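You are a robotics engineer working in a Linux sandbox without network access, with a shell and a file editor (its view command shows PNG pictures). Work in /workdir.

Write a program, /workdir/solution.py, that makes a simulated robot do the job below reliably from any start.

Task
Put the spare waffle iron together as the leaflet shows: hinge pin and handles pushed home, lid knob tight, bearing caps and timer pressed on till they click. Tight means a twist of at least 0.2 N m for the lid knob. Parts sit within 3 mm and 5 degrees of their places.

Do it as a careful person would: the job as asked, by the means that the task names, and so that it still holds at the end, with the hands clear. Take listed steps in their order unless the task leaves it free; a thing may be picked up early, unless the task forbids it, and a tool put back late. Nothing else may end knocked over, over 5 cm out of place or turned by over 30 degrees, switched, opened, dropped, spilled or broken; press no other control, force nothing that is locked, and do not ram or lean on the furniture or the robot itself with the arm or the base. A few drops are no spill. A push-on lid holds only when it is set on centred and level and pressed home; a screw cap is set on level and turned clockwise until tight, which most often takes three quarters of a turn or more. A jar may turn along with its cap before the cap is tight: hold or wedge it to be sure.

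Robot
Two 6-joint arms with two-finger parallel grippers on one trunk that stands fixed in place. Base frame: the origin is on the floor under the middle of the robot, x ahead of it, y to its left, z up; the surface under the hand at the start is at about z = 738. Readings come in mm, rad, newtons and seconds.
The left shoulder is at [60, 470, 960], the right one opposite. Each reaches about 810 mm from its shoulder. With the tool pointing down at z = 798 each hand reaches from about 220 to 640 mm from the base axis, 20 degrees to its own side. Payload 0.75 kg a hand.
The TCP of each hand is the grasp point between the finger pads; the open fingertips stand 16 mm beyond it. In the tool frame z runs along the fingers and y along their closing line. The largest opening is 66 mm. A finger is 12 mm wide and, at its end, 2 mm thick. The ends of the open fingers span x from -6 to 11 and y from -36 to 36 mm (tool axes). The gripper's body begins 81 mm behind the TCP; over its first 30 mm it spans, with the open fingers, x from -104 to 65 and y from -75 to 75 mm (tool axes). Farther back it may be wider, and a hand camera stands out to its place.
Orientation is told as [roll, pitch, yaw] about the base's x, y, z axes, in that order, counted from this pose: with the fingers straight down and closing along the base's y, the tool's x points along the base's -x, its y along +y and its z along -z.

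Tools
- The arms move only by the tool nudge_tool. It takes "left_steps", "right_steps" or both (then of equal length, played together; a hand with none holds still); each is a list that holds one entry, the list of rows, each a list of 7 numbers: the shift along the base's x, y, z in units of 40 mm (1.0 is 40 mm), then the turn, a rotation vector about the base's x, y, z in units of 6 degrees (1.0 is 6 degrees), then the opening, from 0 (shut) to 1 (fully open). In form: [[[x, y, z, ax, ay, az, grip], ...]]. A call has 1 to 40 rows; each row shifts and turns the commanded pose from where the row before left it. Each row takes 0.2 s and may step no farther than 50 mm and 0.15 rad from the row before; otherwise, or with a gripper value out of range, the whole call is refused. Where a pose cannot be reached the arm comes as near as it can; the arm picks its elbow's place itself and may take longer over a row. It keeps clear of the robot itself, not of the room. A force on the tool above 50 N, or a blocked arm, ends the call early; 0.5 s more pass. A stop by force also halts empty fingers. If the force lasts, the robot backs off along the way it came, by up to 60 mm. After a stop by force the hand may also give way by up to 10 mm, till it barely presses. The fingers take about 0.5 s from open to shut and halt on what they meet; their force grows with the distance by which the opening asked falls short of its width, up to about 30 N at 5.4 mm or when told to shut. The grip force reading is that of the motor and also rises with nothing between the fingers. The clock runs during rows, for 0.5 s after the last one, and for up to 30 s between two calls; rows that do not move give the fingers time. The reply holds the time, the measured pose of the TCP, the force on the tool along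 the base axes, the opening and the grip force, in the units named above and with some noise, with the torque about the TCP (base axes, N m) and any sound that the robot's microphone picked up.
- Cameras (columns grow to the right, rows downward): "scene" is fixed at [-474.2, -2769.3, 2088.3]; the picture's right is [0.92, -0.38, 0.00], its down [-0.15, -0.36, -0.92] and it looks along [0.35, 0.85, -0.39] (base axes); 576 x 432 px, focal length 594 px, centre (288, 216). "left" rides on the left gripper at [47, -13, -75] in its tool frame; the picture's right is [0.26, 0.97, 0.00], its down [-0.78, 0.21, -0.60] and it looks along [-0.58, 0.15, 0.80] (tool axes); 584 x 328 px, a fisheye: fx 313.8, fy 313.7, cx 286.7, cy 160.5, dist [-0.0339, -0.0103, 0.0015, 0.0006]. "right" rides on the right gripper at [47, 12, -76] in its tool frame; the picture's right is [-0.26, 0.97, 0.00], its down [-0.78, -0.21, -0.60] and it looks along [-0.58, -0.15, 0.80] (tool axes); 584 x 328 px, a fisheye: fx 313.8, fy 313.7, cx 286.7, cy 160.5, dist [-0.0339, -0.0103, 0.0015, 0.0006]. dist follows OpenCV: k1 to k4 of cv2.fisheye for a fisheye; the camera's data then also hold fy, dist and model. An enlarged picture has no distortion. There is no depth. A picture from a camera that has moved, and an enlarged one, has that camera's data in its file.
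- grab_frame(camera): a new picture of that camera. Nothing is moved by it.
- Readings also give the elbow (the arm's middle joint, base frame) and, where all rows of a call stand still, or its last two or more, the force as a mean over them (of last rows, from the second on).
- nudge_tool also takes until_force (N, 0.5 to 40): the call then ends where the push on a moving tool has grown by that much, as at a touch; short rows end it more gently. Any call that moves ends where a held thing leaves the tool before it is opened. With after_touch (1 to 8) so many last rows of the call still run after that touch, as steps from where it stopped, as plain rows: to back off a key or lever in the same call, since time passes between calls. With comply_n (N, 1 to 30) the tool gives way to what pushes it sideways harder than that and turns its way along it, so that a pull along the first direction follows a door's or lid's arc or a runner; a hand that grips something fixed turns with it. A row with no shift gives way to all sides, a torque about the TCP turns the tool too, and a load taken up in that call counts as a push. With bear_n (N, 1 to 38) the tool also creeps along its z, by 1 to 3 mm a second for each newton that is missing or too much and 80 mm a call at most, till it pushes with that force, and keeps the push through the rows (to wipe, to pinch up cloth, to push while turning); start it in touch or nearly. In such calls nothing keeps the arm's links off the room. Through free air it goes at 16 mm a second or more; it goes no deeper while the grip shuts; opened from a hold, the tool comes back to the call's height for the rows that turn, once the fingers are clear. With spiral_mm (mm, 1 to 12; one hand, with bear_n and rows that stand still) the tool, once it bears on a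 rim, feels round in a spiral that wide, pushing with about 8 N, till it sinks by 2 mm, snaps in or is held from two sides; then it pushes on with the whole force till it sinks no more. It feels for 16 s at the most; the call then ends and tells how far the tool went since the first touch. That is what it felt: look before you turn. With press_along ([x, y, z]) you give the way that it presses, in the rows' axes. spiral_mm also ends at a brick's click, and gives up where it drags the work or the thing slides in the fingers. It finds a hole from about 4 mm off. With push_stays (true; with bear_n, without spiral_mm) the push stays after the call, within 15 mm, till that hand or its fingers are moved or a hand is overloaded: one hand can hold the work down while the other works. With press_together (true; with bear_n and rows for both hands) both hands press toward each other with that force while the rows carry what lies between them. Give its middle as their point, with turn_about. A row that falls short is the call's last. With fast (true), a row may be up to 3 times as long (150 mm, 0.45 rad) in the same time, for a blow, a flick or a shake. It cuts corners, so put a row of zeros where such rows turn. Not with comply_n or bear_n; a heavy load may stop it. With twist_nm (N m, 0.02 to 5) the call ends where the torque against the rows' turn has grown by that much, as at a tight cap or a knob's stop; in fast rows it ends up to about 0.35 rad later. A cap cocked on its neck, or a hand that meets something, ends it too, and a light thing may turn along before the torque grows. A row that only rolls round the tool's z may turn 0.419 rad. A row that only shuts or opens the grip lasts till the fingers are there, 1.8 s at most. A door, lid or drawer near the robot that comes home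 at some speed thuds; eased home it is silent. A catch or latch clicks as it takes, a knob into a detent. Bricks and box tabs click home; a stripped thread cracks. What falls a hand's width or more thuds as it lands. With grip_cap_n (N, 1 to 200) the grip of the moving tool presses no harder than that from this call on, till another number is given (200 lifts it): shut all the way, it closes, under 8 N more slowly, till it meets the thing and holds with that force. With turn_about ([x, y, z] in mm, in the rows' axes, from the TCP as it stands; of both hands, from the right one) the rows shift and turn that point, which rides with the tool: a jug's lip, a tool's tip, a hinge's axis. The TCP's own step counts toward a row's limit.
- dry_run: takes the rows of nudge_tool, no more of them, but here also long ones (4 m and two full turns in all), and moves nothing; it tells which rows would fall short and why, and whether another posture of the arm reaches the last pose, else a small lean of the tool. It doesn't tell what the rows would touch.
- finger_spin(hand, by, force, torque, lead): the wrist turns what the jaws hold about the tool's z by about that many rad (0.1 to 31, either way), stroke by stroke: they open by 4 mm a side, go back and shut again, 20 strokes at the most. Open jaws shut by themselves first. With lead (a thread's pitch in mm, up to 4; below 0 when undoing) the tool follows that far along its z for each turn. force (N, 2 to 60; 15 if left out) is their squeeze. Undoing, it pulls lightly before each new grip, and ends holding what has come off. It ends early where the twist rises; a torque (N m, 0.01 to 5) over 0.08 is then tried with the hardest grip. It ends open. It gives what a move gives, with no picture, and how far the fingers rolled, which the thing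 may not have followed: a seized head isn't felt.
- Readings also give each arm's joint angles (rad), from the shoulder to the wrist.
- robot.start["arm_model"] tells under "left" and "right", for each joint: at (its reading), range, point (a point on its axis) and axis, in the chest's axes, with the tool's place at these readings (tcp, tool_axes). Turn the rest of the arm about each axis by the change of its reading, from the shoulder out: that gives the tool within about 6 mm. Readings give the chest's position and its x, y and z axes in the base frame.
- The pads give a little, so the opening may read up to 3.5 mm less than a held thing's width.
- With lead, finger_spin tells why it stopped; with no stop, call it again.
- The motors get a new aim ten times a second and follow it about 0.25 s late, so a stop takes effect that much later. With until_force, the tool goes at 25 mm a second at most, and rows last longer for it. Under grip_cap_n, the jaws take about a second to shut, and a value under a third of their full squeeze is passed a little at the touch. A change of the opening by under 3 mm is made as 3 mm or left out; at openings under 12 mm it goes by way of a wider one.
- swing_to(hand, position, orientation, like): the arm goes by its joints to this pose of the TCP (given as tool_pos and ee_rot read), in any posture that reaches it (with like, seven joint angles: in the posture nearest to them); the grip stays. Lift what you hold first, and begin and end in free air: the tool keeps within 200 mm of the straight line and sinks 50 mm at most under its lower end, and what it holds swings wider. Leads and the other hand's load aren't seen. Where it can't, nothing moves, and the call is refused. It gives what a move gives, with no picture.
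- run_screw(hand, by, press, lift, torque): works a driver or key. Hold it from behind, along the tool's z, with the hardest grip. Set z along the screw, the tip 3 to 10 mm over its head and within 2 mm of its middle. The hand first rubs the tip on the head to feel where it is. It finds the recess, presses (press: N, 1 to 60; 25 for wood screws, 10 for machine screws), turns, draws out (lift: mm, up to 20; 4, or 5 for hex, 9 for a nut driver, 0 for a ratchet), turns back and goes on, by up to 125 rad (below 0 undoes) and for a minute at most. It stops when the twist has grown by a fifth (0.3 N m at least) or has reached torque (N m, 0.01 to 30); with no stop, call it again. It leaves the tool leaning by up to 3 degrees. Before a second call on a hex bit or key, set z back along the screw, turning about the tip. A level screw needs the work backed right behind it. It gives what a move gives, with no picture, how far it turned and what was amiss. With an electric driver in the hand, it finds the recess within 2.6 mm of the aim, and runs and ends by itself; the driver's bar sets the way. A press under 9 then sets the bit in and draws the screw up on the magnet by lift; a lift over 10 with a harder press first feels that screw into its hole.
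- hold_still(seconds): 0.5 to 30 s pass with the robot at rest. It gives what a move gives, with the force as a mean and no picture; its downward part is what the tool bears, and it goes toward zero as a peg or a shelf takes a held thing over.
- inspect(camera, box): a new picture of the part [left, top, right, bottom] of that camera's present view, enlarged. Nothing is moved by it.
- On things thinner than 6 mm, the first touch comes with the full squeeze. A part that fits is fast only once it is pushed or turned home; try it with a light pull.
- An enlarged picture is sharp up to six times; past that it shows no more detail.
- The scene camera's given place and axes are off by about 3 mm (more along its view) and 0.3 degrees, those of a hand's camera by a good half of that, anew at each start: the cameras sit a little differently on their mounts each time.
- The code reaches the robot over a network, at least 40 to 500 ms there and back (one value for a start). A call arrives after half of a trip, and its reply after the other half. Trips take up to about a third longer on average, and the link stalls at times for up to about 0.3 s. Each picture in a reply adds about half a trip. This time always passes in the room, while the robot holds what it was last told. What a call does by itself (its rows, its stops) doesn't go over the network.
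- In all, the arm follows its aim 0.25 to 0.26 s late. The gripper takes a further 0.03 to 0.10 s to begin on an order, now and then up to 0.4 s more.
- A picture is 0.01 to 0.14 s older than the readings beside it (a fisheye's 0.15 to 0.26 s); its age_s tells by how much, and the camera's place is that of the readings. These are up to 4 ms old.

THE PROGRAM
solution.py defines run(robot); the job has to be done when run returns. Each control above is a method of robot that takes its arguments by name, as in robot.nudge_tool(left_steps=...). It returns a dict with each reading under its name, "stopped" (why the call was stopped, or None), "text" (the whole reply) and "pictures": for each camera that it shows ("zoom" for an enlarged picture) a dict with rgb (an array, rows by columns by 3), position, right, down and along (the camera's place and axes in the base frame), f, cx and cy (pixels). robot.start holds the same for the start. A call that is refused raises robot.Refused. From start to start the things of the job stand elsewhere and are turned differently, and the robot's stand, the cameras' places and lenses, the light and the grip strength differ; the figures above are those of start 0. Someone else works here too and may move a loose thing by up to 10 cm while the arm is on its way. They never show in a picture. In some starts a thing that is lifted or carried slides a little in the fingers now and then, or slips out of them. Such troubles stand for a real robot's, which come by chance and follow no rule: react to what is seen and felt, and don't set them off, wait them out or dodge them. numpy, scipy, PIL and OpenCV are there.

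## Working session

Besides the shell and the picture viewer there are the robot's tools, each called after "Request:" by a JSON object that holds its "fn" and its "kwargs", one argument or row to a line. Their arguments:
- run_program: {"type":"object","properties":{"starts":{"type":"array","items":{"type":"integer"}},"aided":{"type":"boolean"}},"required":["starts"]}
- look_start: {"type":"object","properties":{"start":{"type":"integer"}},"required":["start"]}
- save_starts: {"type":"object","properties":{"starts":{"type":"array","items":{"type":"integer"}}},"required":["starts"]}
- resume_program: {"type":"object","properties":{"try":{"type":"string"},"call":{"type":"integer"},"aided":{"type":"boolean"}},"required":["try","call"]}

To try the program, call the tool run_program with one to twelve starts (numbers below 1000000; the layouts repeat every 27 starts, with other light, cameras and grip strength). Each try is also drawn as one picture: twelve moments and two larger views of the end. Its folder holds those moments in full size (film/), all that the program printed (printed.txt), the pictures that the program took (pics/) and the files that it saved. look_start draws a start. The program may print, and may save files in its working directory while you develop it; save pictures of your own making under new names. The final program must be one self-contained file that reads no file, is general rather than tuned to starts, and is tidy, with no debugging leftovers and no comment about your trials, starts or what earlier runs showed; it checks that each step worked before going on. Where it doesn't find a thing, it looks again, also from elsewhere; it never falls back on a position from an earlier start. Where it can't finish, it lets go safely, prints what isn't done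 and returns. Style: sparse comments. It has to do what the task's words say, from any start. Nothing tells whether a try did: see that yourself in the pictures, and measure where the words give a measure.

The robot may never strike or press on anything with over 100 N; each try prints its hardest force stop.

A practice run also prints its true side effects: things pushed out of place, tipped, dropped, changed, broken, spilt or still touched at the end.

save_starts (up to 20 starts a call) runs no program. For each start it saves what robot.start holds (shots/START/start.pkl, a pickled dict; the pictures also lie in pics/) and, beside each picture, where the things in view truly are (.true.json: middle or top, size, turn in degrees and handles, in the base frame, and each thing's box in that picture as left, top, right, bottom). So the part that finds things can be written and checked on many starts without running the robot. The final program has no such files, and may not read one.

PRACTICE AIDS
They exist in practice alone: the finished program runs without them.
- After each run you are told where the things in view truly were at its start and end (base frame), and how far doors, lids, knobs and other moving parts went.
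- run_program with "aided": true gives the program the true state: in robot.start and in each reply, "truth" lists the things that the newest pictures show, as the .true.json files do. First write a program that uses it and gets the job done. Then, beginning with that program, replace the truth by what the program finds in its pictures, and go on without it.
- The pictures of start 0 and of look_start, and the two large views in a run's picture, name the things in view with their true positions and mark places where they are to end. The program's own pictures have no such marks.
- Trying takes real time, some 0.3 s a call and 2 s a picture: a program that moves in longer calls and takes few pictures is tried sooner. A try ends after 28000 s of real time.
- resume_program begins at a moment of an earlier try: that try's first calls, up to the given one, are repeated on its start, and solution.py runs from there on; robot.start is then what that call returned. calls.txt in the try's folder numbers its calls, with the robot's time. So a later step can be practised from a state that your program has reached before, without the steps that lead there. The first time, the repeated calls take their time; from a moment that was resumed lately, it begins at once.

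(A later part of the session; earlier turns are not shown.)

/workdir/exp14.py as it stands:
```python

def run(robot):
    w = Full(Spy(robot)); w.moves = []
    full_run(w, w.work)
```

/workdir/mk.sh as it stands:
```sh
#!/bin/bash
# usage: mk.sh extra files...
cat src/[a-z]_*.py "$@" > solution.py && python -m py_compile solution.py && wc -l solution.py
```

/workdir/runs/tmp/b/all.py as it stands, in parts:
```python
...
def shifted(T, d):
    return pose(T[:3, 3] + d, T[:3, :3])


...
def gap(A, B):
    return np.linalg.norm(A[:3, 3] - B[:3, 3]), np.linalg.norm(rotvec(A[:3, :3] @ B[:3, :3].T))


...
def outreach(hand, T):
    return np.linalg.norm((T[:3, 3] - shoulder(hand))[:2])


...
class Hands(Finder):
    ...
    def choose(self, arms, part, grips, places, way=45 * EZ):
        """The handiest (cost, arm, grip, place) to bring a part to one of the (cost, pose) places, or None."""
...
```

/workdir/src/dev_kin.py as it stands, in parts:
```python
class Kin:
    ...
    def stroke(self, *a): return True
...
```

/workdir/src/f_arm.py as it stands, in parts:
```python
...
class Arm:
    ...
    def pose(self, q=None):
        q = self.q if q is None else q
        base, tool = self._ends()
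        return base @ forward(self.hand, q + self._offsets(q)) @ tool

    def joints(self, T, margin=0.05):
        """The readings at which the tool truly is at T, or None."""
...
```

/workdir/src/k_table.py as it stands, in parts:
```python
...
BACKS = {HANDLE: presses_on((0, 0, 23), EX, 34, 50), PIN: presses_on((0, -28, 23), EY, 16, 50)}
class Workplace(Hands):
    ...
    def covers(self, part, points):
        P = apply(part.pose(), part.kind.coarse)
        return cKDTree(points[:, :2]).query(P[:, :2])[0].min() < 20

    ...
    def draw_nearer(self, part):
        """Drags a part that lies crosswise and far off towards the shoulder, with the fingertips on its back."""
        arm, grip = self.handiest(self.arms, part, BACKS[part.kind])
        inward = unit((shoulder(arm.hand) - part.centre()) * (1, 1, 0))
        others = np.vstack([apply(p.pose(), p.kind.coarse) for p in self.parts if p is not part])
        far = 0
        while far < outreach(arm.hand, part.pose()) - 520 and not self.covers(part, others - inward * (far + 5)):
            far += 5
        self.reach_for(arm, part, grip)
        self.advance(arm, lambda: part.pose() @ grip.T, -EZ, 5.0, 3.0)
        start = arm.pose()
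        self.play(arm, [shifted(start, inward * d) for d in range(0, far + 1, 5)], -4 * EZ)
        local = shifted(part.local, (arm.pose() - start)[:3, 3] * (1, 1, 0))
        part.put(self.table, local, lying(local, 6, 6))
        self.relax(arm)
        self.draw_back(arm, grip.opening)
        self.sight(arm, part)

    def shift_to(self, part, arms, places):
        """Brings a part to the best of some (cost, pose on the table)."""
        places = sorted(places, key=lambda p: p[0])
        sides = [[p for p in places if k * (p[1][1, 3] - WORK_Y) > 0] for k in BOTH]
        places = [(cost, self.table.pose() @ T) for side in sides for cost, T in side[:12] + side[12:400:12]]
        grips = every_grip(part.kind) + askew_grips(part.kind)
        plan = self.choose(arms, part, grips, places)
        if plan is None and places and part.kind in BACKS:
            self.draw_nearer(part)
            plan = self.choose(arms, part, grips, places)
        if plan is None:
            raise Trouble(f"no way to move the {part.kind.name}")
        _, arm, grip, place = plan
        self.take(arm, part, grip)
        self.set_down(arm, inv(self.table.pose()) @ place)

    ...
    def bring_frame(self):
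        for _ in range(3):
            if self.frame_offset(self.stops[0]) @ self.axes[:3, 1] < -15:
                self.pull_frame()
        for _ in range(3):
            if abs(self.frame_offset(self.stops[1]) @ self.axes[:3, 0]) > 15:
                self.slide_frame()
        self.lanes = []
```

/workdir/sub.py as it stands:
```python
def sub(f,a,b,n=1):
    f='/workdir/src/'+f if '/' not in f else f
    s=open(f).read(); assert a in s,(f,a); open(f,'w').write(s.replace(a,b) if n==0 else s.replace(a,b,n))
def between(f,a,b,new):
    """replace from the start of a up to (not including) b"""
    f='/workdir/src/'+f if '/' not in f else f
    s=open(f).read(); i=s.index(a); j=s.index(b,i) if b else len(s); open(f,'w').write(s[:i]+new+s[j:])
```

```bash
cd /workdir && cat src/m_job.py
```

```text
# ---------------------------------------------------------------- the leaflet's steps

ORDER = (PAN, BLOCK, BLOCK, HOUSING, CAP, CAP, HANDLE, EARED, BOSSED, LID, PIN, KNOB, TIMER, HANDLE)
ROLL, TIGHT, TIGHT_AT_LEAST = 2.6, 0.5, 0.36
CAP_PRESSES = presses_on((0, 0, 36.2), EY, 26) + presses_on((0, 0, 36.2), EX, 16)
TIMER_PRESSES = presses_on((0, 0, 19.5), EX, 30)
PIN_PRESSES = presses_on((0, -28, 20), EX, 14)


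class Job(Fitter):
    done = tries = 0

    def steps(self):
        frame, housing, lid = self.frame, self.housing, self.lid
        handle = lambda base, z: Seat(HANDLE, base, flat(221, 0, z), 66, -EX, (-37, 0, 10))
        return [(self.fit_pan, Seat(PAN, frame, flat(0, 0, 18), 5)),
                *[(self.fit_block, Seat(BLOCK, frame, flat(x, 0, 92), 12)) for x in (-150, 150)],
                (self.fit_housing, Seat(HOUSING, frame, flat(0, 0, 106), 12)),
                *[(self.fit_clip, Seat(CAP, frame, flat(x, 0, 104), 28, short=4)) for x in (-150, 150)],
                (self.fit_handle, handle(housing, 10)),
                (self.fit_eared, Seat(EARED, housing, flat(0, 0, 4), 22, short=5)),
                (self.fit_bossed, Seat(BOSSED, housing, flat(0, 0, 23), 6)),
                (self.fit_lid, Seat(LID, housing, flat(0, 0, 30), 15, mouth=(-116, 0, -8))),
                (self.fit_pin, Seat(PIN, housing, flat(-116, -13, 30), 60, EY, (0, 45, 10))),
                (self.fit_knob, Seat(KNOB, lid, flat(0, 0, 35), 15.6, short=5)),
                (self.fit_clip, Seat(TIMER, lid, flat(57.75, 0, 36), 10, short=3.5)),
                (self.fit_handle, handle(lid, 12))]

    def plug_in(self, seat, arms, grips=None):
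        self.install(seat, arms, lambda arm: self.enter(arm, seat) and self.slide_in(arm, seat), grips)

    def lay_on(self, seat, arms, within):
        def go_in(arm):
            self.advance(arm, lambda: seat.tool(), -EZ, 5.0, 2.0, step=3.0)
            self.true_up(arm, seat, within)
            return seat.out() < 4
        self.install(seat, arms, go_in)

    def insist(self, seat, *limits):
        if not seat.holds(*limits):
            seat.part.fitted = False
            raise Trouble(f"the {seat.kind.name} does not sit in its place")

    def fit_pan(self, seat):
        self.lay_on(seat, [self.right], 1.2)
        self.insist(seat, 1.5, 2.4, 3)

    def fit_block(self, seat):
        self.plug_in(seat, self.arms[::-1])
        self.insist(seat, 2.5)

    def carry_together(self, goals, step):
        """Moves the housing, which both hands hold, through some poses."""
        part, now, poses = self.housing, self.housing.pose(), []
        for A, B in zip([now] + goals, goals):
            far, turned = gap(A, B)
            n = int(max(far, 300 * turned) / step) + 1
            poses += [blend(A, B, (k + 1) / n) for k in range(n)]
        paths = {arm: [arm.joints(T @ inv(now) @ arm.pose(), 0.0) for T in poses] for arm in self.arms}
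        if any(q is None for path in paths.values() for q in path):
            raise Trouble("the hands do not reach with the housing")
        pivot, tang = (apply(inv(now) @ arm.pose(), PAD) for arm in self.arms)
        free = self.send({arm: arm.rows(path) + arm.still(2) for arm, path in paths.items()})
        for arm in self.arms:
            if free and arm.touching is None:
                arm.learn()
        turn = np.cross(unit(tang - pivot), unit(apply(inv(part.pose()) @ self.right.pose(), PAD) - pivot))
        part.local = part.local @ pose(pivot) @ pose(R=rot(turn)) @ pose(-pivot)

    def study_housing(self, much=1.0):
        part = self.housing
        if not all(arm.has_hold() for arm in self.arms):
            raise Trouble("the housing slipped out")
        part.loosen(seen_from(pose((-116, 0, 40)), spread(0.8, 0.5, 0.8, 1.0, 0.3, 0.3) * much ** 2))
        for arm in self.arms:
            view = self.picture(arm)
            self.search(view, [part], lambda k: part.loosen(spread(1, 0.5, 1, 1, 0.3, 0.3) * k * k))
            self.measure_work(view)

    def lower_housing(self, seat):
        for k in range(4):
            for out in (24, 17, 15):
                self.study_housing()
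                self.carry_together([seat.pose(out)], 4)
            for arm in self.arms:
                arm.touching = self.frame
            for out in (12, 9, 6, 3, 0, -2):
                sway = [shifted(seat.pose(out + 2), 0.8 * k * seat.across(a)) for a in range(7) if k and out > 3]
                self.carry_together(sway + [seat.pose(out)], 2)
            self.unsettle()
            self.study_housing()
            self.report(seat)
            if seat.out() < 2.5:
                return
            self.carry_together([seat.pose(24)], 4)
            for arm in self.arms:
                arm.touching = None
        raise Trouble("the housing does not go in")

    def release_housing(self, base, local):
        for arm in self.arms:
            arm.borne, arm.held = 0.0, None
        self.relax(*self.arms)
        for arm in self.arms:
            arm.grip = arm.hold.opening / 66
        self.send({arm: arm.still(4) for arm in self.arms})
        self.housing.put(base, local, spread(2, 2, 2, 2, 1, 1))
        for arm in self.arms:
            self.draw_back(arm, arm.hold.opening)

    def fit_housing(self, seat):
        if self.housing.fitted:
            return self.review(seat)
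        self.stage_housing()
        part, was = self.housing, self.housing.pose()
        base, local = part.parent, part.local
        poses = [shifted(was, (seat.pose(50) - was)[2, 3] * EZ), seat.pose(52)]
        passed = [blend(*poses, t) for t in np.linspace(0, 1, 6)] + [seat.pose()]
        for arm, grips in ((self.left, grips_at((-116, 0, 40), EY, 55, play=5.5)),
                           (self.right, grips_at((232, 0, 22), EY, 14.6, play=10))):
            arm.hold = self.handiest([arm], part, grips, passed)[1]
            self.reach_for(arm, part, arm.hold)
        for arm in self.arms:
            arm.grip = 0.0
        self.send({arm: arm.still(5) for arm in self.arms})
        part.put(self.left, inv(self.left.pose()) @ part.pose(), spread(1, 1, 0.5, 1, 0.3, 0.5))
        for arm, share in zip(self.arms, (0.65, 0.35)):
            arm.held, arm.borne, arm.borne_at, arm.touching = part, share * HOUSING.weight, PAD, None
        way_back = [was]
        try:
            self.carry_together([shifted(part.pose(), 25 * EZ)], 5)
            self.study_housing(2)
            self.carry_together(poses, 11)
            way_back = [poses[1], poses[0], shifted(was, 10 * EZ), was]
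            self.lower_housing(seat)
        except Trouble:
            self.carry_together(way_back, 8)
            self.release_housing(base, local)
            raise
        part.fitted = True
        self.release_housing(self.frame, seat.local)
        self.review(seat)
        self.insist(seat, 2.5)

    def fit_clip(self, seat):
        clicks = self.clicks
        self.plug_in(seat, self.arms[::-1])
        self.insist(seat, 6.5)
        self.press(seat, CAP_PRESSES if seat.kind is CAP else TIMER_PRESSES, 38.0)
        if self.clicks == clicks:
            self.review(seat)
            self.insist(seat, 4, 2.5, 5)
            if self.tries < 2 or not seat.holds(1.0):
                raise Trouble(f"the {seat.kind.name} has not clicked")

    def push_home(self, seat, face):
        for _ in range(2):
            if seat.out() > 1.0:
                self.poke(self.right, seat, face)
        if not seat.holds(1.8, 4, 45):
            raise Trouble(f"the {seat.kind.name} is not home")

    def fit_handle(self, seat):
        go_in = lambda arm: self.enter(arm, seat) and (self.slide_in(arm, seat, 2) or seat.out() < 25)
        self.install(seat, [self.right], go_in, [g for g in every_grip(HANDLE) if g.T[0, 0] > 0])
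        self.push_home(seat, vec(37, 0, 12))

    def fit_eared(self, seat):
        def go_in(arm):
            self.advance(arm, lambda: seat.tool(seat.short), -EZ, 4.0, step=3.5)
            self.study(arm, seat, 2.0)
            self.report(seat)
            return seat.holds(seat.short + 3, 4, 6)
        self.install(seat, self.arms, go_in)
        self.insist(seat, 2.0, 2.8, 3.5)

    def fit_bossed(self, seat):
        self.lay_on(seat, self.arms, 1.0)
        self.insist(seat, 1.8, 2.5, 2.5)

    def fit_lid(self, seat):
        """The lid goes over the grid's stud first, then its knuckle is swayed in between the lugs."""
        x, y = apply(inv(self.housing.pose()), self.of_kind(BOSSED)[0].pose()[:3, 3])[:2]
        stud = Seat(LID, self.housing, flat(x, y, 30, y / 116), 25, mouth=seat.mouth, short=19)
        stud.part = self.lid

        def go_in(arm):
            if not self.enter(arm, stud):
                return False
            self.play(arm, [stud.pose(19 - k / 4) @ flat(0, 0, 0, 2.5 * DEG * np.sin(k * np.pi / 4))
                            @ inv(self.lid.local) for k in range(1, 37)])
            self.study(arm, seat, 2.0)
            self.report(seat)
            if apply(inv(seat.pose()) @ self.lid.pose(), (-116, 0, 0))[2] > 15:
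                return False
            self.advance(arm, lambda: seat.tool(), -EZ, 6.0, 2.0, step=3.0)
            self.true_up(arm, seat, 0.9, (48, 0, 0))
            return seat.out() < 3
        self.install(stud, [self.right], go_in, [g for g in every_grip(LID) if g.T[0, 0] > 0])
        self.report(seat)
        self.insist(seat, 2.0, 4.0, 3)

    def fit_pin(self, seat):
        self.plug_in(seat, [self.right], [g for g in every_grip(PIN) if g.T[1, 0] < 0])
        self.push_home(seat, vec(0, -45, 10))
        for _ in range(2):
            if abs(seat.part.pose()[2, 0]) > 2.5 * DEG:
                self.press(seat, PIN_PRESSES, 2.0)
                self.review(seat)

    def roll(self, arm, q, start, end, step=0.14, **how):
        """Turns the wrist alone; the other joints stay at q."""
        self.get_in_step(arm)
        angles = np.linspace(start, end, int(abs(end - start) / step) + 2)[1:]
        return self.send({arm: arm.rows([np.r_[q[:5], a] for a in angles]) + arm.still(2)}, **how)

    def stroke(self, arm, seat, sense):
        """Grips the knob and turns it once as far as the wrist goes; True if it has become tight."""
        self.set_grip(arm, 44)
        self.roll(arm, arm.q, arm.q[5], -sense * ROLL)
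        axis = lambda: apply(seat.pose(), (0, 0, 14)) + seat.aside()
        self.settle(arm, lambda: pose(axis() + PAD[2] * EZ, rz(yaw_of(arm.pose() @ pose(R=DOWN))) @ DOWN), 0.7, 3)
        q = arm.q
        self.set_grip(arm, 0)
        if arm.width < 22:
            raise Trouble("the fingers missed the lid knob")
        if self.roll(arm, q, q[5], sense * ROLL, **({"twist_nm": 0.25} if sense > 0 else {})):
            return False
        twists = [0.0]
        for aim in np.arange(arm.q[5], min(arm.q[5] + 0.8, ROLL + 0.35), 3 * DEG):
            self.roll(arm, q, aim, aim + 3 * DEG, 0.03)
            twists.append(abs(self.reply[arm.hand + "_moment"][2]))
            if min(twists[-2:]) > TIGHT:
                break
        self.roll(arm, q, arm.q[5], arm.q[5])
        return np.mean(twists[-3:]) > TIGHT_AT_LEAST

    def turn_knob(self, seat, senses):
        """Makes strokes till the knob is tight; False if they run out first."""
        arm, knob, tight = self.right, seat.part, False
        _, grip = self.handiest([arm], knob, spin_grips())
        self.reach_for(arm, knob, grip)
        self.watch(self.left, knob.centre())
        for sense in senses:
            tight = self.stroke(arm, seat, sense)
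            self.unsettle(0.5)
            knob.loosen(spread(0.5, 0.5, 1.5, 1, 1, 0.1))
            for view in self.pictures([self.left], knob.centre(), 200):
                self.measure_work(view)
            self.report(seat)
            if tight:
                break
        self.draw_back(arm, 46)
        self.review(seat)
        return tight

    def fit_knob(self, seat):
        if not seat.part.fitted:
            stud = apply(inv(self.lid.pose()), self.of_kind(BOSSED)[0].pose()[:3, 3])
            seat.local = flat(*np.clip(stud[:2], -0.8, 0.8), 35)
            self.plug_in(seat, [self.right], spin_grips())
            self.insist(seat, 9)
        if not self.turn_knob(seat, [1] * 9):
            raise Trouble("the lid knob does not get tight")
        if not seat.holds(2.0):
            self.turn_knob(seat, [-1] * 3)
            raise Trouble("the lid knob binds before it is down")

    def centre_lid(self, seat):
        """The lid can swing a little on its pin, and the knob's twist takes it along."""
        arm, stem = self.right, vec(165, 0, 22)
        for _ in range(4):
            _, grip = self.handiest([arm], self.lid, grips_at(stem, EY, 14.2, play=9))
            self.make_way(arm, self.lid.pose() @ grip.T @ pose(-55 * EZ))
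            self.unsettle()
            for view in self.pictures(self.arms[::-1], apply(self.lid.pose(), stem), 300):
                self.measure_work(view)
            self.report(seat)
            if abs(seat.aside(stem) @ seat.pose()[:3, 1]) < 1.5:
                return
            self.reach_for(arm, self.lid, grip)
            self.set_grip(arm, 0)
            aside = lambda: apply(inv(seat.pose() @ grip.T) @ arm.pose(), PAD)[1] * arm.pose()[:3, 1]
            goal = shifted(arm.pose(), -aside())
            self.advance(arm, lambda: goal, -unit(aside()), 3.0, near=0.2, step=1.5)
            self.relax(arm)
            self.lid.put(self.housing, seat.local, spread(0.7, 1.0, 0.3, 0.2, 0.2, 0.5))
            self.draw_back(arm, grip.opening)
        if not seat.holds(2.0, 2.0, 1.0):
            raise Trouble("the lid does not lie square on the housing")

    def free_hands(self):
        for arm in self.arms:
            part = arm.held
            if part is not None and not arm.has_hold():
                arm.held, arm.borne = None, 0.0
                part.put(self.table, self.laid_like(part, UPRIGHT), np.zeros((6, 6)))
                self.lose(part)
            if arm.held is None and arm.touching is not None:
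                self.relax(arm)
                self.draw_back(arm, arm.width + 16)
        for arm in self.arms:
            if arm.held is not None:
                self.put_back(arm)
            arm.grip = 1.0

    def attempt(self, action, most):
        for self.tries in range(most):
            try:
                if self.tries:
                    self.free_hands()
                if self.tries and self.frame.fitted:
                    self.find_work()
                if self.lost:
                    self.survey()
                return action()
            except (Trouble, self.robot.Refused, np.linalg.LinAlgError) as trouble:
                self.troubled(trouble)
                if self.tries == most - 1:
                    raise

    def troubled(self, trouble):
        pass

    def do_step(self, step, seat):
        if seat.part is None or not seat.part.fitted:
            hand = min(SIDE, key=lambda hand: outreach(hand, seat.pose()))
            seat.part = min((p for p in self.of_kind(seat.kind) if not p.fitted), key=lambda p: outreach(hand, p.pose()))
        step(seat)

    def recheck(self, step, seat):
        """Does a step again if its part has worked loose since."""
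        if seat.part.fitted:
            self.look_over(min(self.arms, key=lambda arm: outreach(arm.hand, seat.pose())), seat.part)
            seat.part.loosen(spread(*0.3 + 1.5 * np.abs(seat.local_way), 1, 1, 1))
            self.review(seat)
        if not (seat.part.fitted and seat.holds(1.3, 3, 4)):
            self.do_step(step, seat)

    def assemble(self, steps):
        self.frame.fitted = True
        for step, seat in steps:
            self.attempt(lambda: self.do_step(step, seat), 5)
            self.done += 1

    def check_over(self, steps):
        self.attempt(lambda: self.centre_lid(next(seat for _, seat in steps if seat.kind is LID)), 3)
        for step, seat in steps:
            if seat.kind in (HANDLE, PIN) or self.pops and seat.kind in (CAP, TIMER):
                self.attempt(lambda: self.recheck(step, seat), 3)

    def work(self):
        for arm in self.arms:
            self.rest(arm)
        for arm in self.arms:
            self.calibrate_mount(arm)
        self.survey()
        self.plan_table()
        self.attempt(self.prepare, 8)
        steps = self.steps()
        self.assemble(steps)
        self.check_over(steps)

    def stand_back(self):
        for action in (self.free_hands, self.free_hands, lambda: self.rest(self.left), lambda: self.rest(self.right)):
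            try:
                action()
            except (Trouble, self.robot.Refused) as trouble:
                print(f"While clearing the hands: {trouble}.")


def run(robot):
    job = Job(robot)
    try:
        job.work()
        print("The waffle iron is assembled.")
    except (Trouble, robot.Refused, np.linalg.LinAlgError) as trouble:
        print(f"Stopped: {trouble}. Not done: {', '.join(k.name for k in ORDER[job.done:]) or 'the last check'}.")
    finally:
        job.stand_back()
```

```bash
cd /workdir && cat src/dev_log.py; cat kin2.sh; cat src/dev_kin.py
```

```text
import pickle, time, copy
np.set_printoptions(suppress=True, precision=2, linewidth=200)
OUT = open("out.txt", "w")
def say(*a):
    print(*a, file=OUT, flush=True)
NAMES = {'waffle iron frame': (FRAME, 0), 'drip pan': (PAN, 0), 'bearing block': (BLOCK, 0), 'iron housing': (HOUSING, -41), 'eared waffle grid': (EARED, 0),
         'bossed waffle grid': (BOSSED, 0), 'iron lid': (LID, -62.5), 'hinge pin': (PIN, 0), 'iron handle': (HANDLE, 0), 'bearing cap': (CAP, 0), 'lid knob': (KNOB, 0), 'clip-on timer': (TIMER, 0)}
def true_parts(reply):
    return [(NAMES[t['name']][0], flat(*t['centre'][:2], t['foot_top_z'][0], t['yaw'] * DEG) @ flat(NAMES[t['name']][1], 0, 0), t) for t in reply.get('truth', []) if t['name'] in NAMES]
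def show(T):
    return '(%.1f %.1f %.1f | %.1f %.1f %.1f)' % (*T[:3, 3], *Rotation.from_matrix(T[:3, :3]).as_euler('xyz', degrees=True))
class Spy:
    def __init__(self, robot):
        self.robot, self.start, self.Refused, self.n, self.truth, self.pic = robot, robot.start, robot.Refused, 0, true_parts(robot.start), None
    def __getattr__(self, name):
        def call(**kw):
            r = getattr(self.robot, name)(**kw); self.n += 1
            if r.get('truth'):
                new = true_parts(r)
                for k in {k for k, _, _ in new}:
                    mine, old = [t for t in new if t[0] is k], [t for t in self.truth if t[0] is k]
                    for t in mine:
                        if old: old.pop(int(np.argmin([gap(o[1], t[1])[0] for o in old])))
                    self.truth = [t for t in self.truth if t[0] is not k] + mine + old
            if r.get('pictures'): self.pic = list(r['pictures'].values())[0]
            extra = {k: v for k, v in r.items() if not k.startswith(("left_", "right_", "chest", "stopped in")) and k not in ("text", "pictures", "truth", "time", "head pan, tilt") and v is not None and 'times;' not in k and 'joints allow' not in k and k not in ('taken', 'stops so far')}
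            if extra: say('   !! call', self.n, name, str(extra)[:420])
            return r
        return call
class Logged:
    views = None
    def picture(self, arm, *a, **k):
        view = super().picture(arm, *a, **k)
        self.flush(); self.cur = (self.robot.n, view, [])
        if self.views is not None:
            self.views.append(dict(n=self.robot.n, hand=arm.hand, pic=self.robot.pic, reply={k: v for k, v in self.reply.items() if k not in ('pictures', 'truth')}, eye=arm.eye.pose(), truth=[(k.name, T) for k, T, t in self.robot.truth]))
        return view
    def flush(self):
        if getattr(self, 'cur', None):
            n, view, marks = self.cur
            im = (255 * (view.rgb / 255.) ** 0.75).astype(np.uint8); im[~view.free] = im[~view.free] // 2 + np.uint8([0, 0, 60])
            for uv, good in marks:
                for u in uv: cv2.circle(im, tuple(np.round(u * 8).astype(int)), 4, (0, 255, 0) if good else (255, 0, 255), -1, cv2.LINE_AA, 3)
            cv2.putText(im, '%d %s' % (n, view.arm.hand), (3, 14), 0, 0.5, (255, 255, 0))
            cv2.imwrite('v%04d.jpg' % n, im[..., ::-1], [cv2.IMWRITE_JPEG_QUALITY, 90]); self.cur = None
    def record(self, view, part, fit, good):
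        if getattr(self, 'cur', None) and self.cur[1] is view: self.cur[2].append((fit.trace().uv, good))
        name = part.kind.name if hasattr(part, 'kind') else 'fingers'
        err = ''
        ts = [T for k, T, t in self.robot.truth if hasattr(part, 'kind') and k is part.kind]
        if ts:
            P = part.pose(); T = min(ts, key=lambda T: np.linalg.norm(T[:3, 3] - P[:3, 3]))
            err = 'err %s %.1f' % (P[:3, 3] - T[:3, 3], wrap(yaw_of(P) - yaw_of(T), 2 * np.pi / part.kind.turns if part.kind.turns else 1e-9) / DEG)
        say('    v%d %s %-13s %s m%.2f n%3d s%4.1f d%s %s' % (self.robot.n, view.arm.hand[0], name, 'ok ' if good else 'BAD', fit.match, fit.shown, fit.strain, show(inv(fit.C0) @ fit.C), err))
    def noted(self, view, trials):
        for t in sorted(trials, key=lambda t: -t.rank)[:4]:
            fit, kind = t.fit, t.kind
            if t.rank > 0.3:
                P = view.arm.eye.pose() @ fit.C
                k, B, _ = min(self.robot.truth, key=lambda t: np.linalg.norm(t[1][:2, 3] - P[:2, 3]), default=(kind, P, 0))
                say('      try v%d %-13s r%.2f %s m%.2f n%3d s%4.1f tint %.2f sh%s f%s at %s  true %s %.0f mm %.0f deg' % (self.robot.n, kind.name, t.rank, 'GOOD' if t.good else 'no  ', fit.match, fit.shown, fit.strain, tint(view, kind, fit.C), *by_pieces(fit, kind), P[:2, 3].round(), k.name, np.linalg.norm(B[:2, 3] - P[:2, 3]), wrap(yaw_of(P) - yaw_of(B), 2 * np.pi / (kind.turns or 99)) / DEG))
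    def noted_end(self, view, part, k, pixels, shown):
        say('      end v%d k%d px %.0f shown %.2f sense %.2f' % (self.robot.n, k, pixels, shown, part.sense))
    def advanced(self, arm, goal, way, force):
        say('      adv c%d %s F%.1f left %.1f off %s w%.1f f%s dq%s' % (self.robot.n, arm.hand[0], force, (goal()[:3, 3] - arm.pose()[:3, 3]) @ way, show(pose(arm.pose()[:3, 3] - goal()[:3, 3], arm.pose()[:3, :3] @ goal()[:3, :3].T)), arm.width, arm.force.round(), ((arm.aim + arm.sag(arm.q) - arm.q) / DEG).round(1)))
    def take(self, arm, part, grip):
        T = part.pose() @ grip.T
        say('== take', part.kind.name, arm.hand, 'c%d r %.0f tilt %.0f slant %.0f' % (self.robot.n, np.linalg.norm((T[:3, 3] - shoulder(arm.hand))[:2]), np.arccos(-T[2, 2] * .99999) / DEG, grip.slant / DEG))
        super().take(arm, part, grip)
        say('   held w%.1f' % arm.width, show(inv(pose(PAD)) @ part.local @ grip.shut @ pose(PAD)))
    moves = None
    def send(self, plans, **how):
        r = super().send(plans, **how)
        if self.moves is not None:
            for arm in plans:
                self.moves.append(dict(n=self.robot.n, hand=arm.hand, q=arm.q.copy(), aim=arm.aim.copy(), side=arm.side.copy(), load=arm.load(arm.q), free=arm.touching is None and r, bias=arm.bias.copy(), force=arm.force, moment=np.array(self.reply[arm.hand + '_moment']), sag=arm.sag(arm.q), pushing=arm.pushing))
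        return r

def save_state(w, name):
    robot, w.robot, cur, w.cur, views, w.views = w.robot, None, getattr(w, 'cur', None), None, w.views, None
    kinds = {id(k): n for n, k in globals().items() if isinstance(k, Kind)}; shapes = {id(k.shape): n for n, k in globals().items() if isinstance(k, Kind)}
    class P(pickle.Pickler):
        def persistent_id(self, o):
            if id(o) in kinds: return ('k', kinds[id(o)])
            if id(o) in shapes: return ('s', shapes[id(o)])
            if isinstance(o, type) and globals().get(o.__name__) is o: return ('c', o.__name__)
    with open('state_%s_%d.pkl' % (name, robot.n), 'wb') as f: P(f).dump({k: v for k, v in w.__dict__.items() if k not in ('moves', 'reply')})
    say('## saved', name, robot.n)
    w.robot, w.cur, w.views = robot, cur, views
def load_state(cls, robot, blob, n):
    import io, base64, zlib
    class U(pickle.Unpickler):
        def persistent_load(self, p):
            return globals()[p[1]].shape if p[0] == 's' else globals()[p[1]]
    w = cls.__new__(cls); w.__dict__.update(U(io.BytesIO(zlib.decompress(base64.b64decode(blob)))).load()); w.robot = Spy(robot); w.robot.n = n
    return w
def truth_init(w):
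    zt = w.robot.truth[0][1][2, 3]
    for k, T, t in w.robot.truth:
        w.parts.append(Part(w.belief, k, w.table, shifted(T, (0, 0, -zt)), spread(3, 3, 0.15, 0.05, 0.05, 1)))
    w.leaflet = apply(w.of_kind(FRAME)[0].pose(), crust(corners(pm(260), (135, 345), (0, 275)), 12.0))
    for arm in w.arms: w.rest(arm)
    for arm in w.arms: w.calibrate_mount(arm)
    for arm, spots in ((w.right, ((600, -170), (380, -150), (690, -640), (390, -560))), (w.left, ((600, -100), (380, -80), (400, 230), (680, 380)))):
        for spot in spots:
            w.go_to_any(arm, w.viewpoints(arm, vec(*spot, 740), 450, (70, 60, 50), (290, 150)))
            w.measure_all(w.picture(arm), within=620)
        w.rest(arm)
def finish(w):
    w.flush(); pickle.dump(w.moves, open('moves.pkl', 'wb'))
    if w.views is not None: pickle.dump(w.views, open('views.pkl', 'wb'))
def _report(self, seat):
    tr = ''; part = seat.part
    ts = [t for k, T, t in self.robot.truth if k is part.kind]
    if ts:
        t = min(ts, key=lambda t: np.linalg.norm(np.array(t['centre']) - part.centre()))
        tr = 'truth %s z%s yaw %s' % (t['centre'], t['foot_top_z'], t['yaw'])
    say('   REPORT c%d' % self.robot.n, part.kind.name, 'vs seat', show(inv(seat.pose()) @ part.pose()), tr)
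Logged.report = _report
def _troubled(self, t):
    import traceback
    say('TROUBLE c%d' % self.robot.n, repr(t), '|', ' '.join(f.name for f in traceback.extract_tb(t.__traceback__)[1:]))
Logged.troubled = _troubled
class Full(Logged, Job):
    def look_at(self, arm, at, d):
        say('=== look', arm.hand, at.round(), 'turn', self.turn, 'c%d cpu %.0f' % (self.robot.n, time.process_time()), [k.name for k in self.missing()])
        super().look_at(arm, at, d)
    def lose(self, part):
        say('LOST c%d' % self.robot.n, part.kind.name); return super().lose(part)
    def steps(self):
        st = super().steps()
        if not hasattr(self, 'seats'): self.seats = [s for _, s in st]
        return [(f, s) for (f, _), s in zip(st, self.seats)]
    def attempt(self, action, most):
        say('#### attempt done=%d' % self.done, (ORDER + (FRAME,))[self.done].name if self.frame.fitted else 'table', 'c%d t%.0f cpu%.0f' % (self.robot.n, self.reply['time'], time.process_time()))
        save_state(self, 's%d' % self.done if self.frame.fitted else 'table')
        return super().attempt(action, most)
    def go_on(self):
        if not self.frame.fitted: self.attempt(self.prepare, 8)
        steps = self.steps(); self.assemble(steps[self.done:]); self.check_over(steps)
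def judge(w):
    """the true state against the seats"""
    w.robot.grab_frame(camera='scene')
    F = [T for k, T, t in w.robot.truth if k is FRAME][0]; ideal = {}
    for s in getattr(w, 'seats', []):
        B = (F if s.base is w.frame else ideal[s.base.kind]) @ s.local; ideal[s.kind] = B
        _, T, t = min([t for t in w.robot.truth if t[0] is s.kind], key=lambda t: gap(t[1], B)[0])
        D = inv(B) @ T
        say('JUDGE %-14s %s yaw %.1f height %.1f' % (s.kind.name, apply(D, s.kind.shape.middle) - s.kind.shape.middle, wrap(yaw_of(D), 2 * np.pi / (s.kind.turns or 9999)) / DEG, t['foot_top_z'][1] - t['foot_top_z'][0]))
def full_run(w, action):
    import traceback
    try:
        action(); say('FINISHED')
    except Exception:
        traceback.print_exc(file=OUT); say('FAILED')
    try:
        w.stand_back(); judge(w)
    except Exception:
        traceback.print_exc(file=OUT)
    finish(w)
def run_steps(w, first, last):
    w.frame.fitted = True
    if not hasattr(w, 'seats'): w.seats = [s for _, s in w.steps()]
    for k, (step, _) in enumerate(w.steps()):
        if first <= k <= last:
            say('#### step', k, step.__name__, 'c%d t%.0f cpu%.0f' % (w.robot.n, w.reply['time'], time.process_time()))
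            w.do_step(step, w.seats[k]); save_state(w, 's%d' % (k + 1))
def patch(w):
    for k, v in dict(clicks=0, pops=0, lost=[], turn=0, leads=[]).items(): w.__dict__.setdefault(k, v)
    for p in w.parts:
        for k, v in dict(trust=3, sense=1, rested=p.local).items(): p.__dict__.setdefault(k, v)
    if not hasattr(w, 'probe'): w.probe = Part(w.belief, KNOB, w.table, np.eye(4), np.zeros((6, 6)))
    for arm in w.arms:
        arm.eased = arm.watched = None
        if not hasattr(arm, 'borne'): arm.borne, arm.borne_at = 0.0, np.zeros(3)
#!/bin/bash
# kin2.sh "list A" "list B"
cd /workdir
OMP_NUM_THREADS=1 OPENBLAS_NUM_THREADS=1 TAG=a python kin.py "$1" a > tmp/kin_a.txt 2>&1 &
OMP_NUM_THREADS=1 OPENBLAS_NUM_THREADS=1 TAG=b python kin.py "$2" a > tmp/kin_b.txt 2>&1; wait
cat tmp/kin_a.txt tmp/kin_b.txt
python - <<'PY'
import re
for tag in 'ab':
    for b in open(f'/workdir/runs/tmp/{tag}/out.txt').read().split('START ')[1:]:
        if 'TROUBLE' in b: print(b.split()[0], ' '.join(re.findall(r', in (\w+)',b)), '|', b[:b.index('TROUBLE')].strip().split('\n')[-1][:80])
PY

class Kin:
    """kinematic stand-in: arms go exactly where planned, pictures always agree"""
    def send(self, plans, **how):
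        for arm in plans:
            arm.q = arm.last.copy()
            arm.width = 66 * arm.grip if arm.grip > 0 or getattr(arm, 'meets', None) is None else arm.meets
        self.calls += 1
        return True
    calls = pics = 0
    def get_in_step(self, arm): pass
    def picture(self, arm, *a):
        self.pics += 1
        return type('V', (), dict(arm=arm))
    def measure(self, view, part, least=0): return True
    def measure_work(self, *a, **k): return True
    def measure_all(self, *a, **k): pass
    def troubled(self, t):
        import traceback; say('TROUBLE', t); traceback.print_exc(file=OUT); print('   trouble', self.doing, t)
    def press(self, *a):
        super().press(*a); self.clicks += 1
    def stroke(self, *a): return True
    def poke(self, *a): super().poke(*a)
    def fit_handle(self, seat):
        super().fit_handle(seat); self.poke(self.right, seat, vec(37, 0, 12))
    def do_step(self, step, seat):
        self.doing = seat.kind.name; say(' step', seat.kind.name); super().do_step(step, seat)
    doing = 'table'
    def calibrate_mount(self, arm): pass
    def study_housing(self, *a): pass
    def grasp(self, arm, part, grip):
        arm.meets = grip.width
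        super().grasp(arm, part, grip)
    def take(self, arm, part, grip):
        T = part.pose() @ grip.T
        say('  take', part.kind.name, arm.hand, 'r %.0f tilt %.0f slant %.0f' % (np.linalg.norm((T[:3, 3] - shoulder(arm.hand))[:2]), np.arccos(-T[2, 2] * .99999) / DEG, grip.slant / DEG))
        super().take(arm, part, grip)
    def let_go(self, arm, base, local, cov):
        T = arm.pose()
        say('     put', 'r %.0f tilt %.0f effort %.1f' % (np.linalg.norm((T[:3, 3] - shoulder(arm.hand))[:2]), np.arccos(-T[2, 2] * .99999) / DEG, self.effort(arm, arm.q, arm.held.kind.weight)))
        super().let_go(arm, base, local, cov)
for _name in ('learn',): pass
```

```bash
cd /workdir && cat > tmp/p.py <<'EOF'
from sub import *
sub('src/k_table.py', '''        far = 0
        while far < outreach(arm.hand, part.pose()) - 520 and not self.covers(part, others - inward * (far + 5)):
            far += 5
''', '''        far = 0
        while (far < outreach(arm.hand, part.pose()) - 520 and not self.covers(part, others - inward * (far + 5))
               and arm.joints(shifted(part.pose() @ grip.T, inward * (far + 5))) is not None):
            far += 5
''')
sub('src/k_table.py', '''        if plan is None and places and part.kind in BACKS:
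            self.draw_nearer(part)
            plan = self.choose(arms, part, grips, places)
''', '''        for _ in range(3):
            if plan is None and places and part.kind in BACKS:
                self.draw_nearer(part)
                plan = self.choose(arms, part, grips, places)
''')
sub('src/dev_kin.py', '''    def stroke(self, *a): return True
''', '''    def stroke(self, *a): return True
    def draw_nearer(self, part):
        was = part.pose(); super().draw_nearer(part); print('   drag', part.kind.name, gap(was, part.pose())[0].round())
''')
EOF
PYTHONPATH=. python tmp/p.py && ./kin2.sh "[1,12]" "[6,26]"
```

```text
   drag handle 55.0
1 15 ok calls 687 pics 219 cpu 55 [ 405.12 -136.11]
12 15 ok calls 646 pics 211 cpu 68 [ 384.06 -130.  ]
   drag handle 40.0
6 15 ok calls 674 pics 212 cpu 46 [ 395.08 -131.9 ]
26 15 ok calls 670 pics 218 cpu 54 [ 406.82 -130.  ]
```

```bash
cd /workdir && cp -r src tmp/src_bak4 && ./mk.sh src/dev_log.py exp14.py
```

```text
3177 solution.py
```

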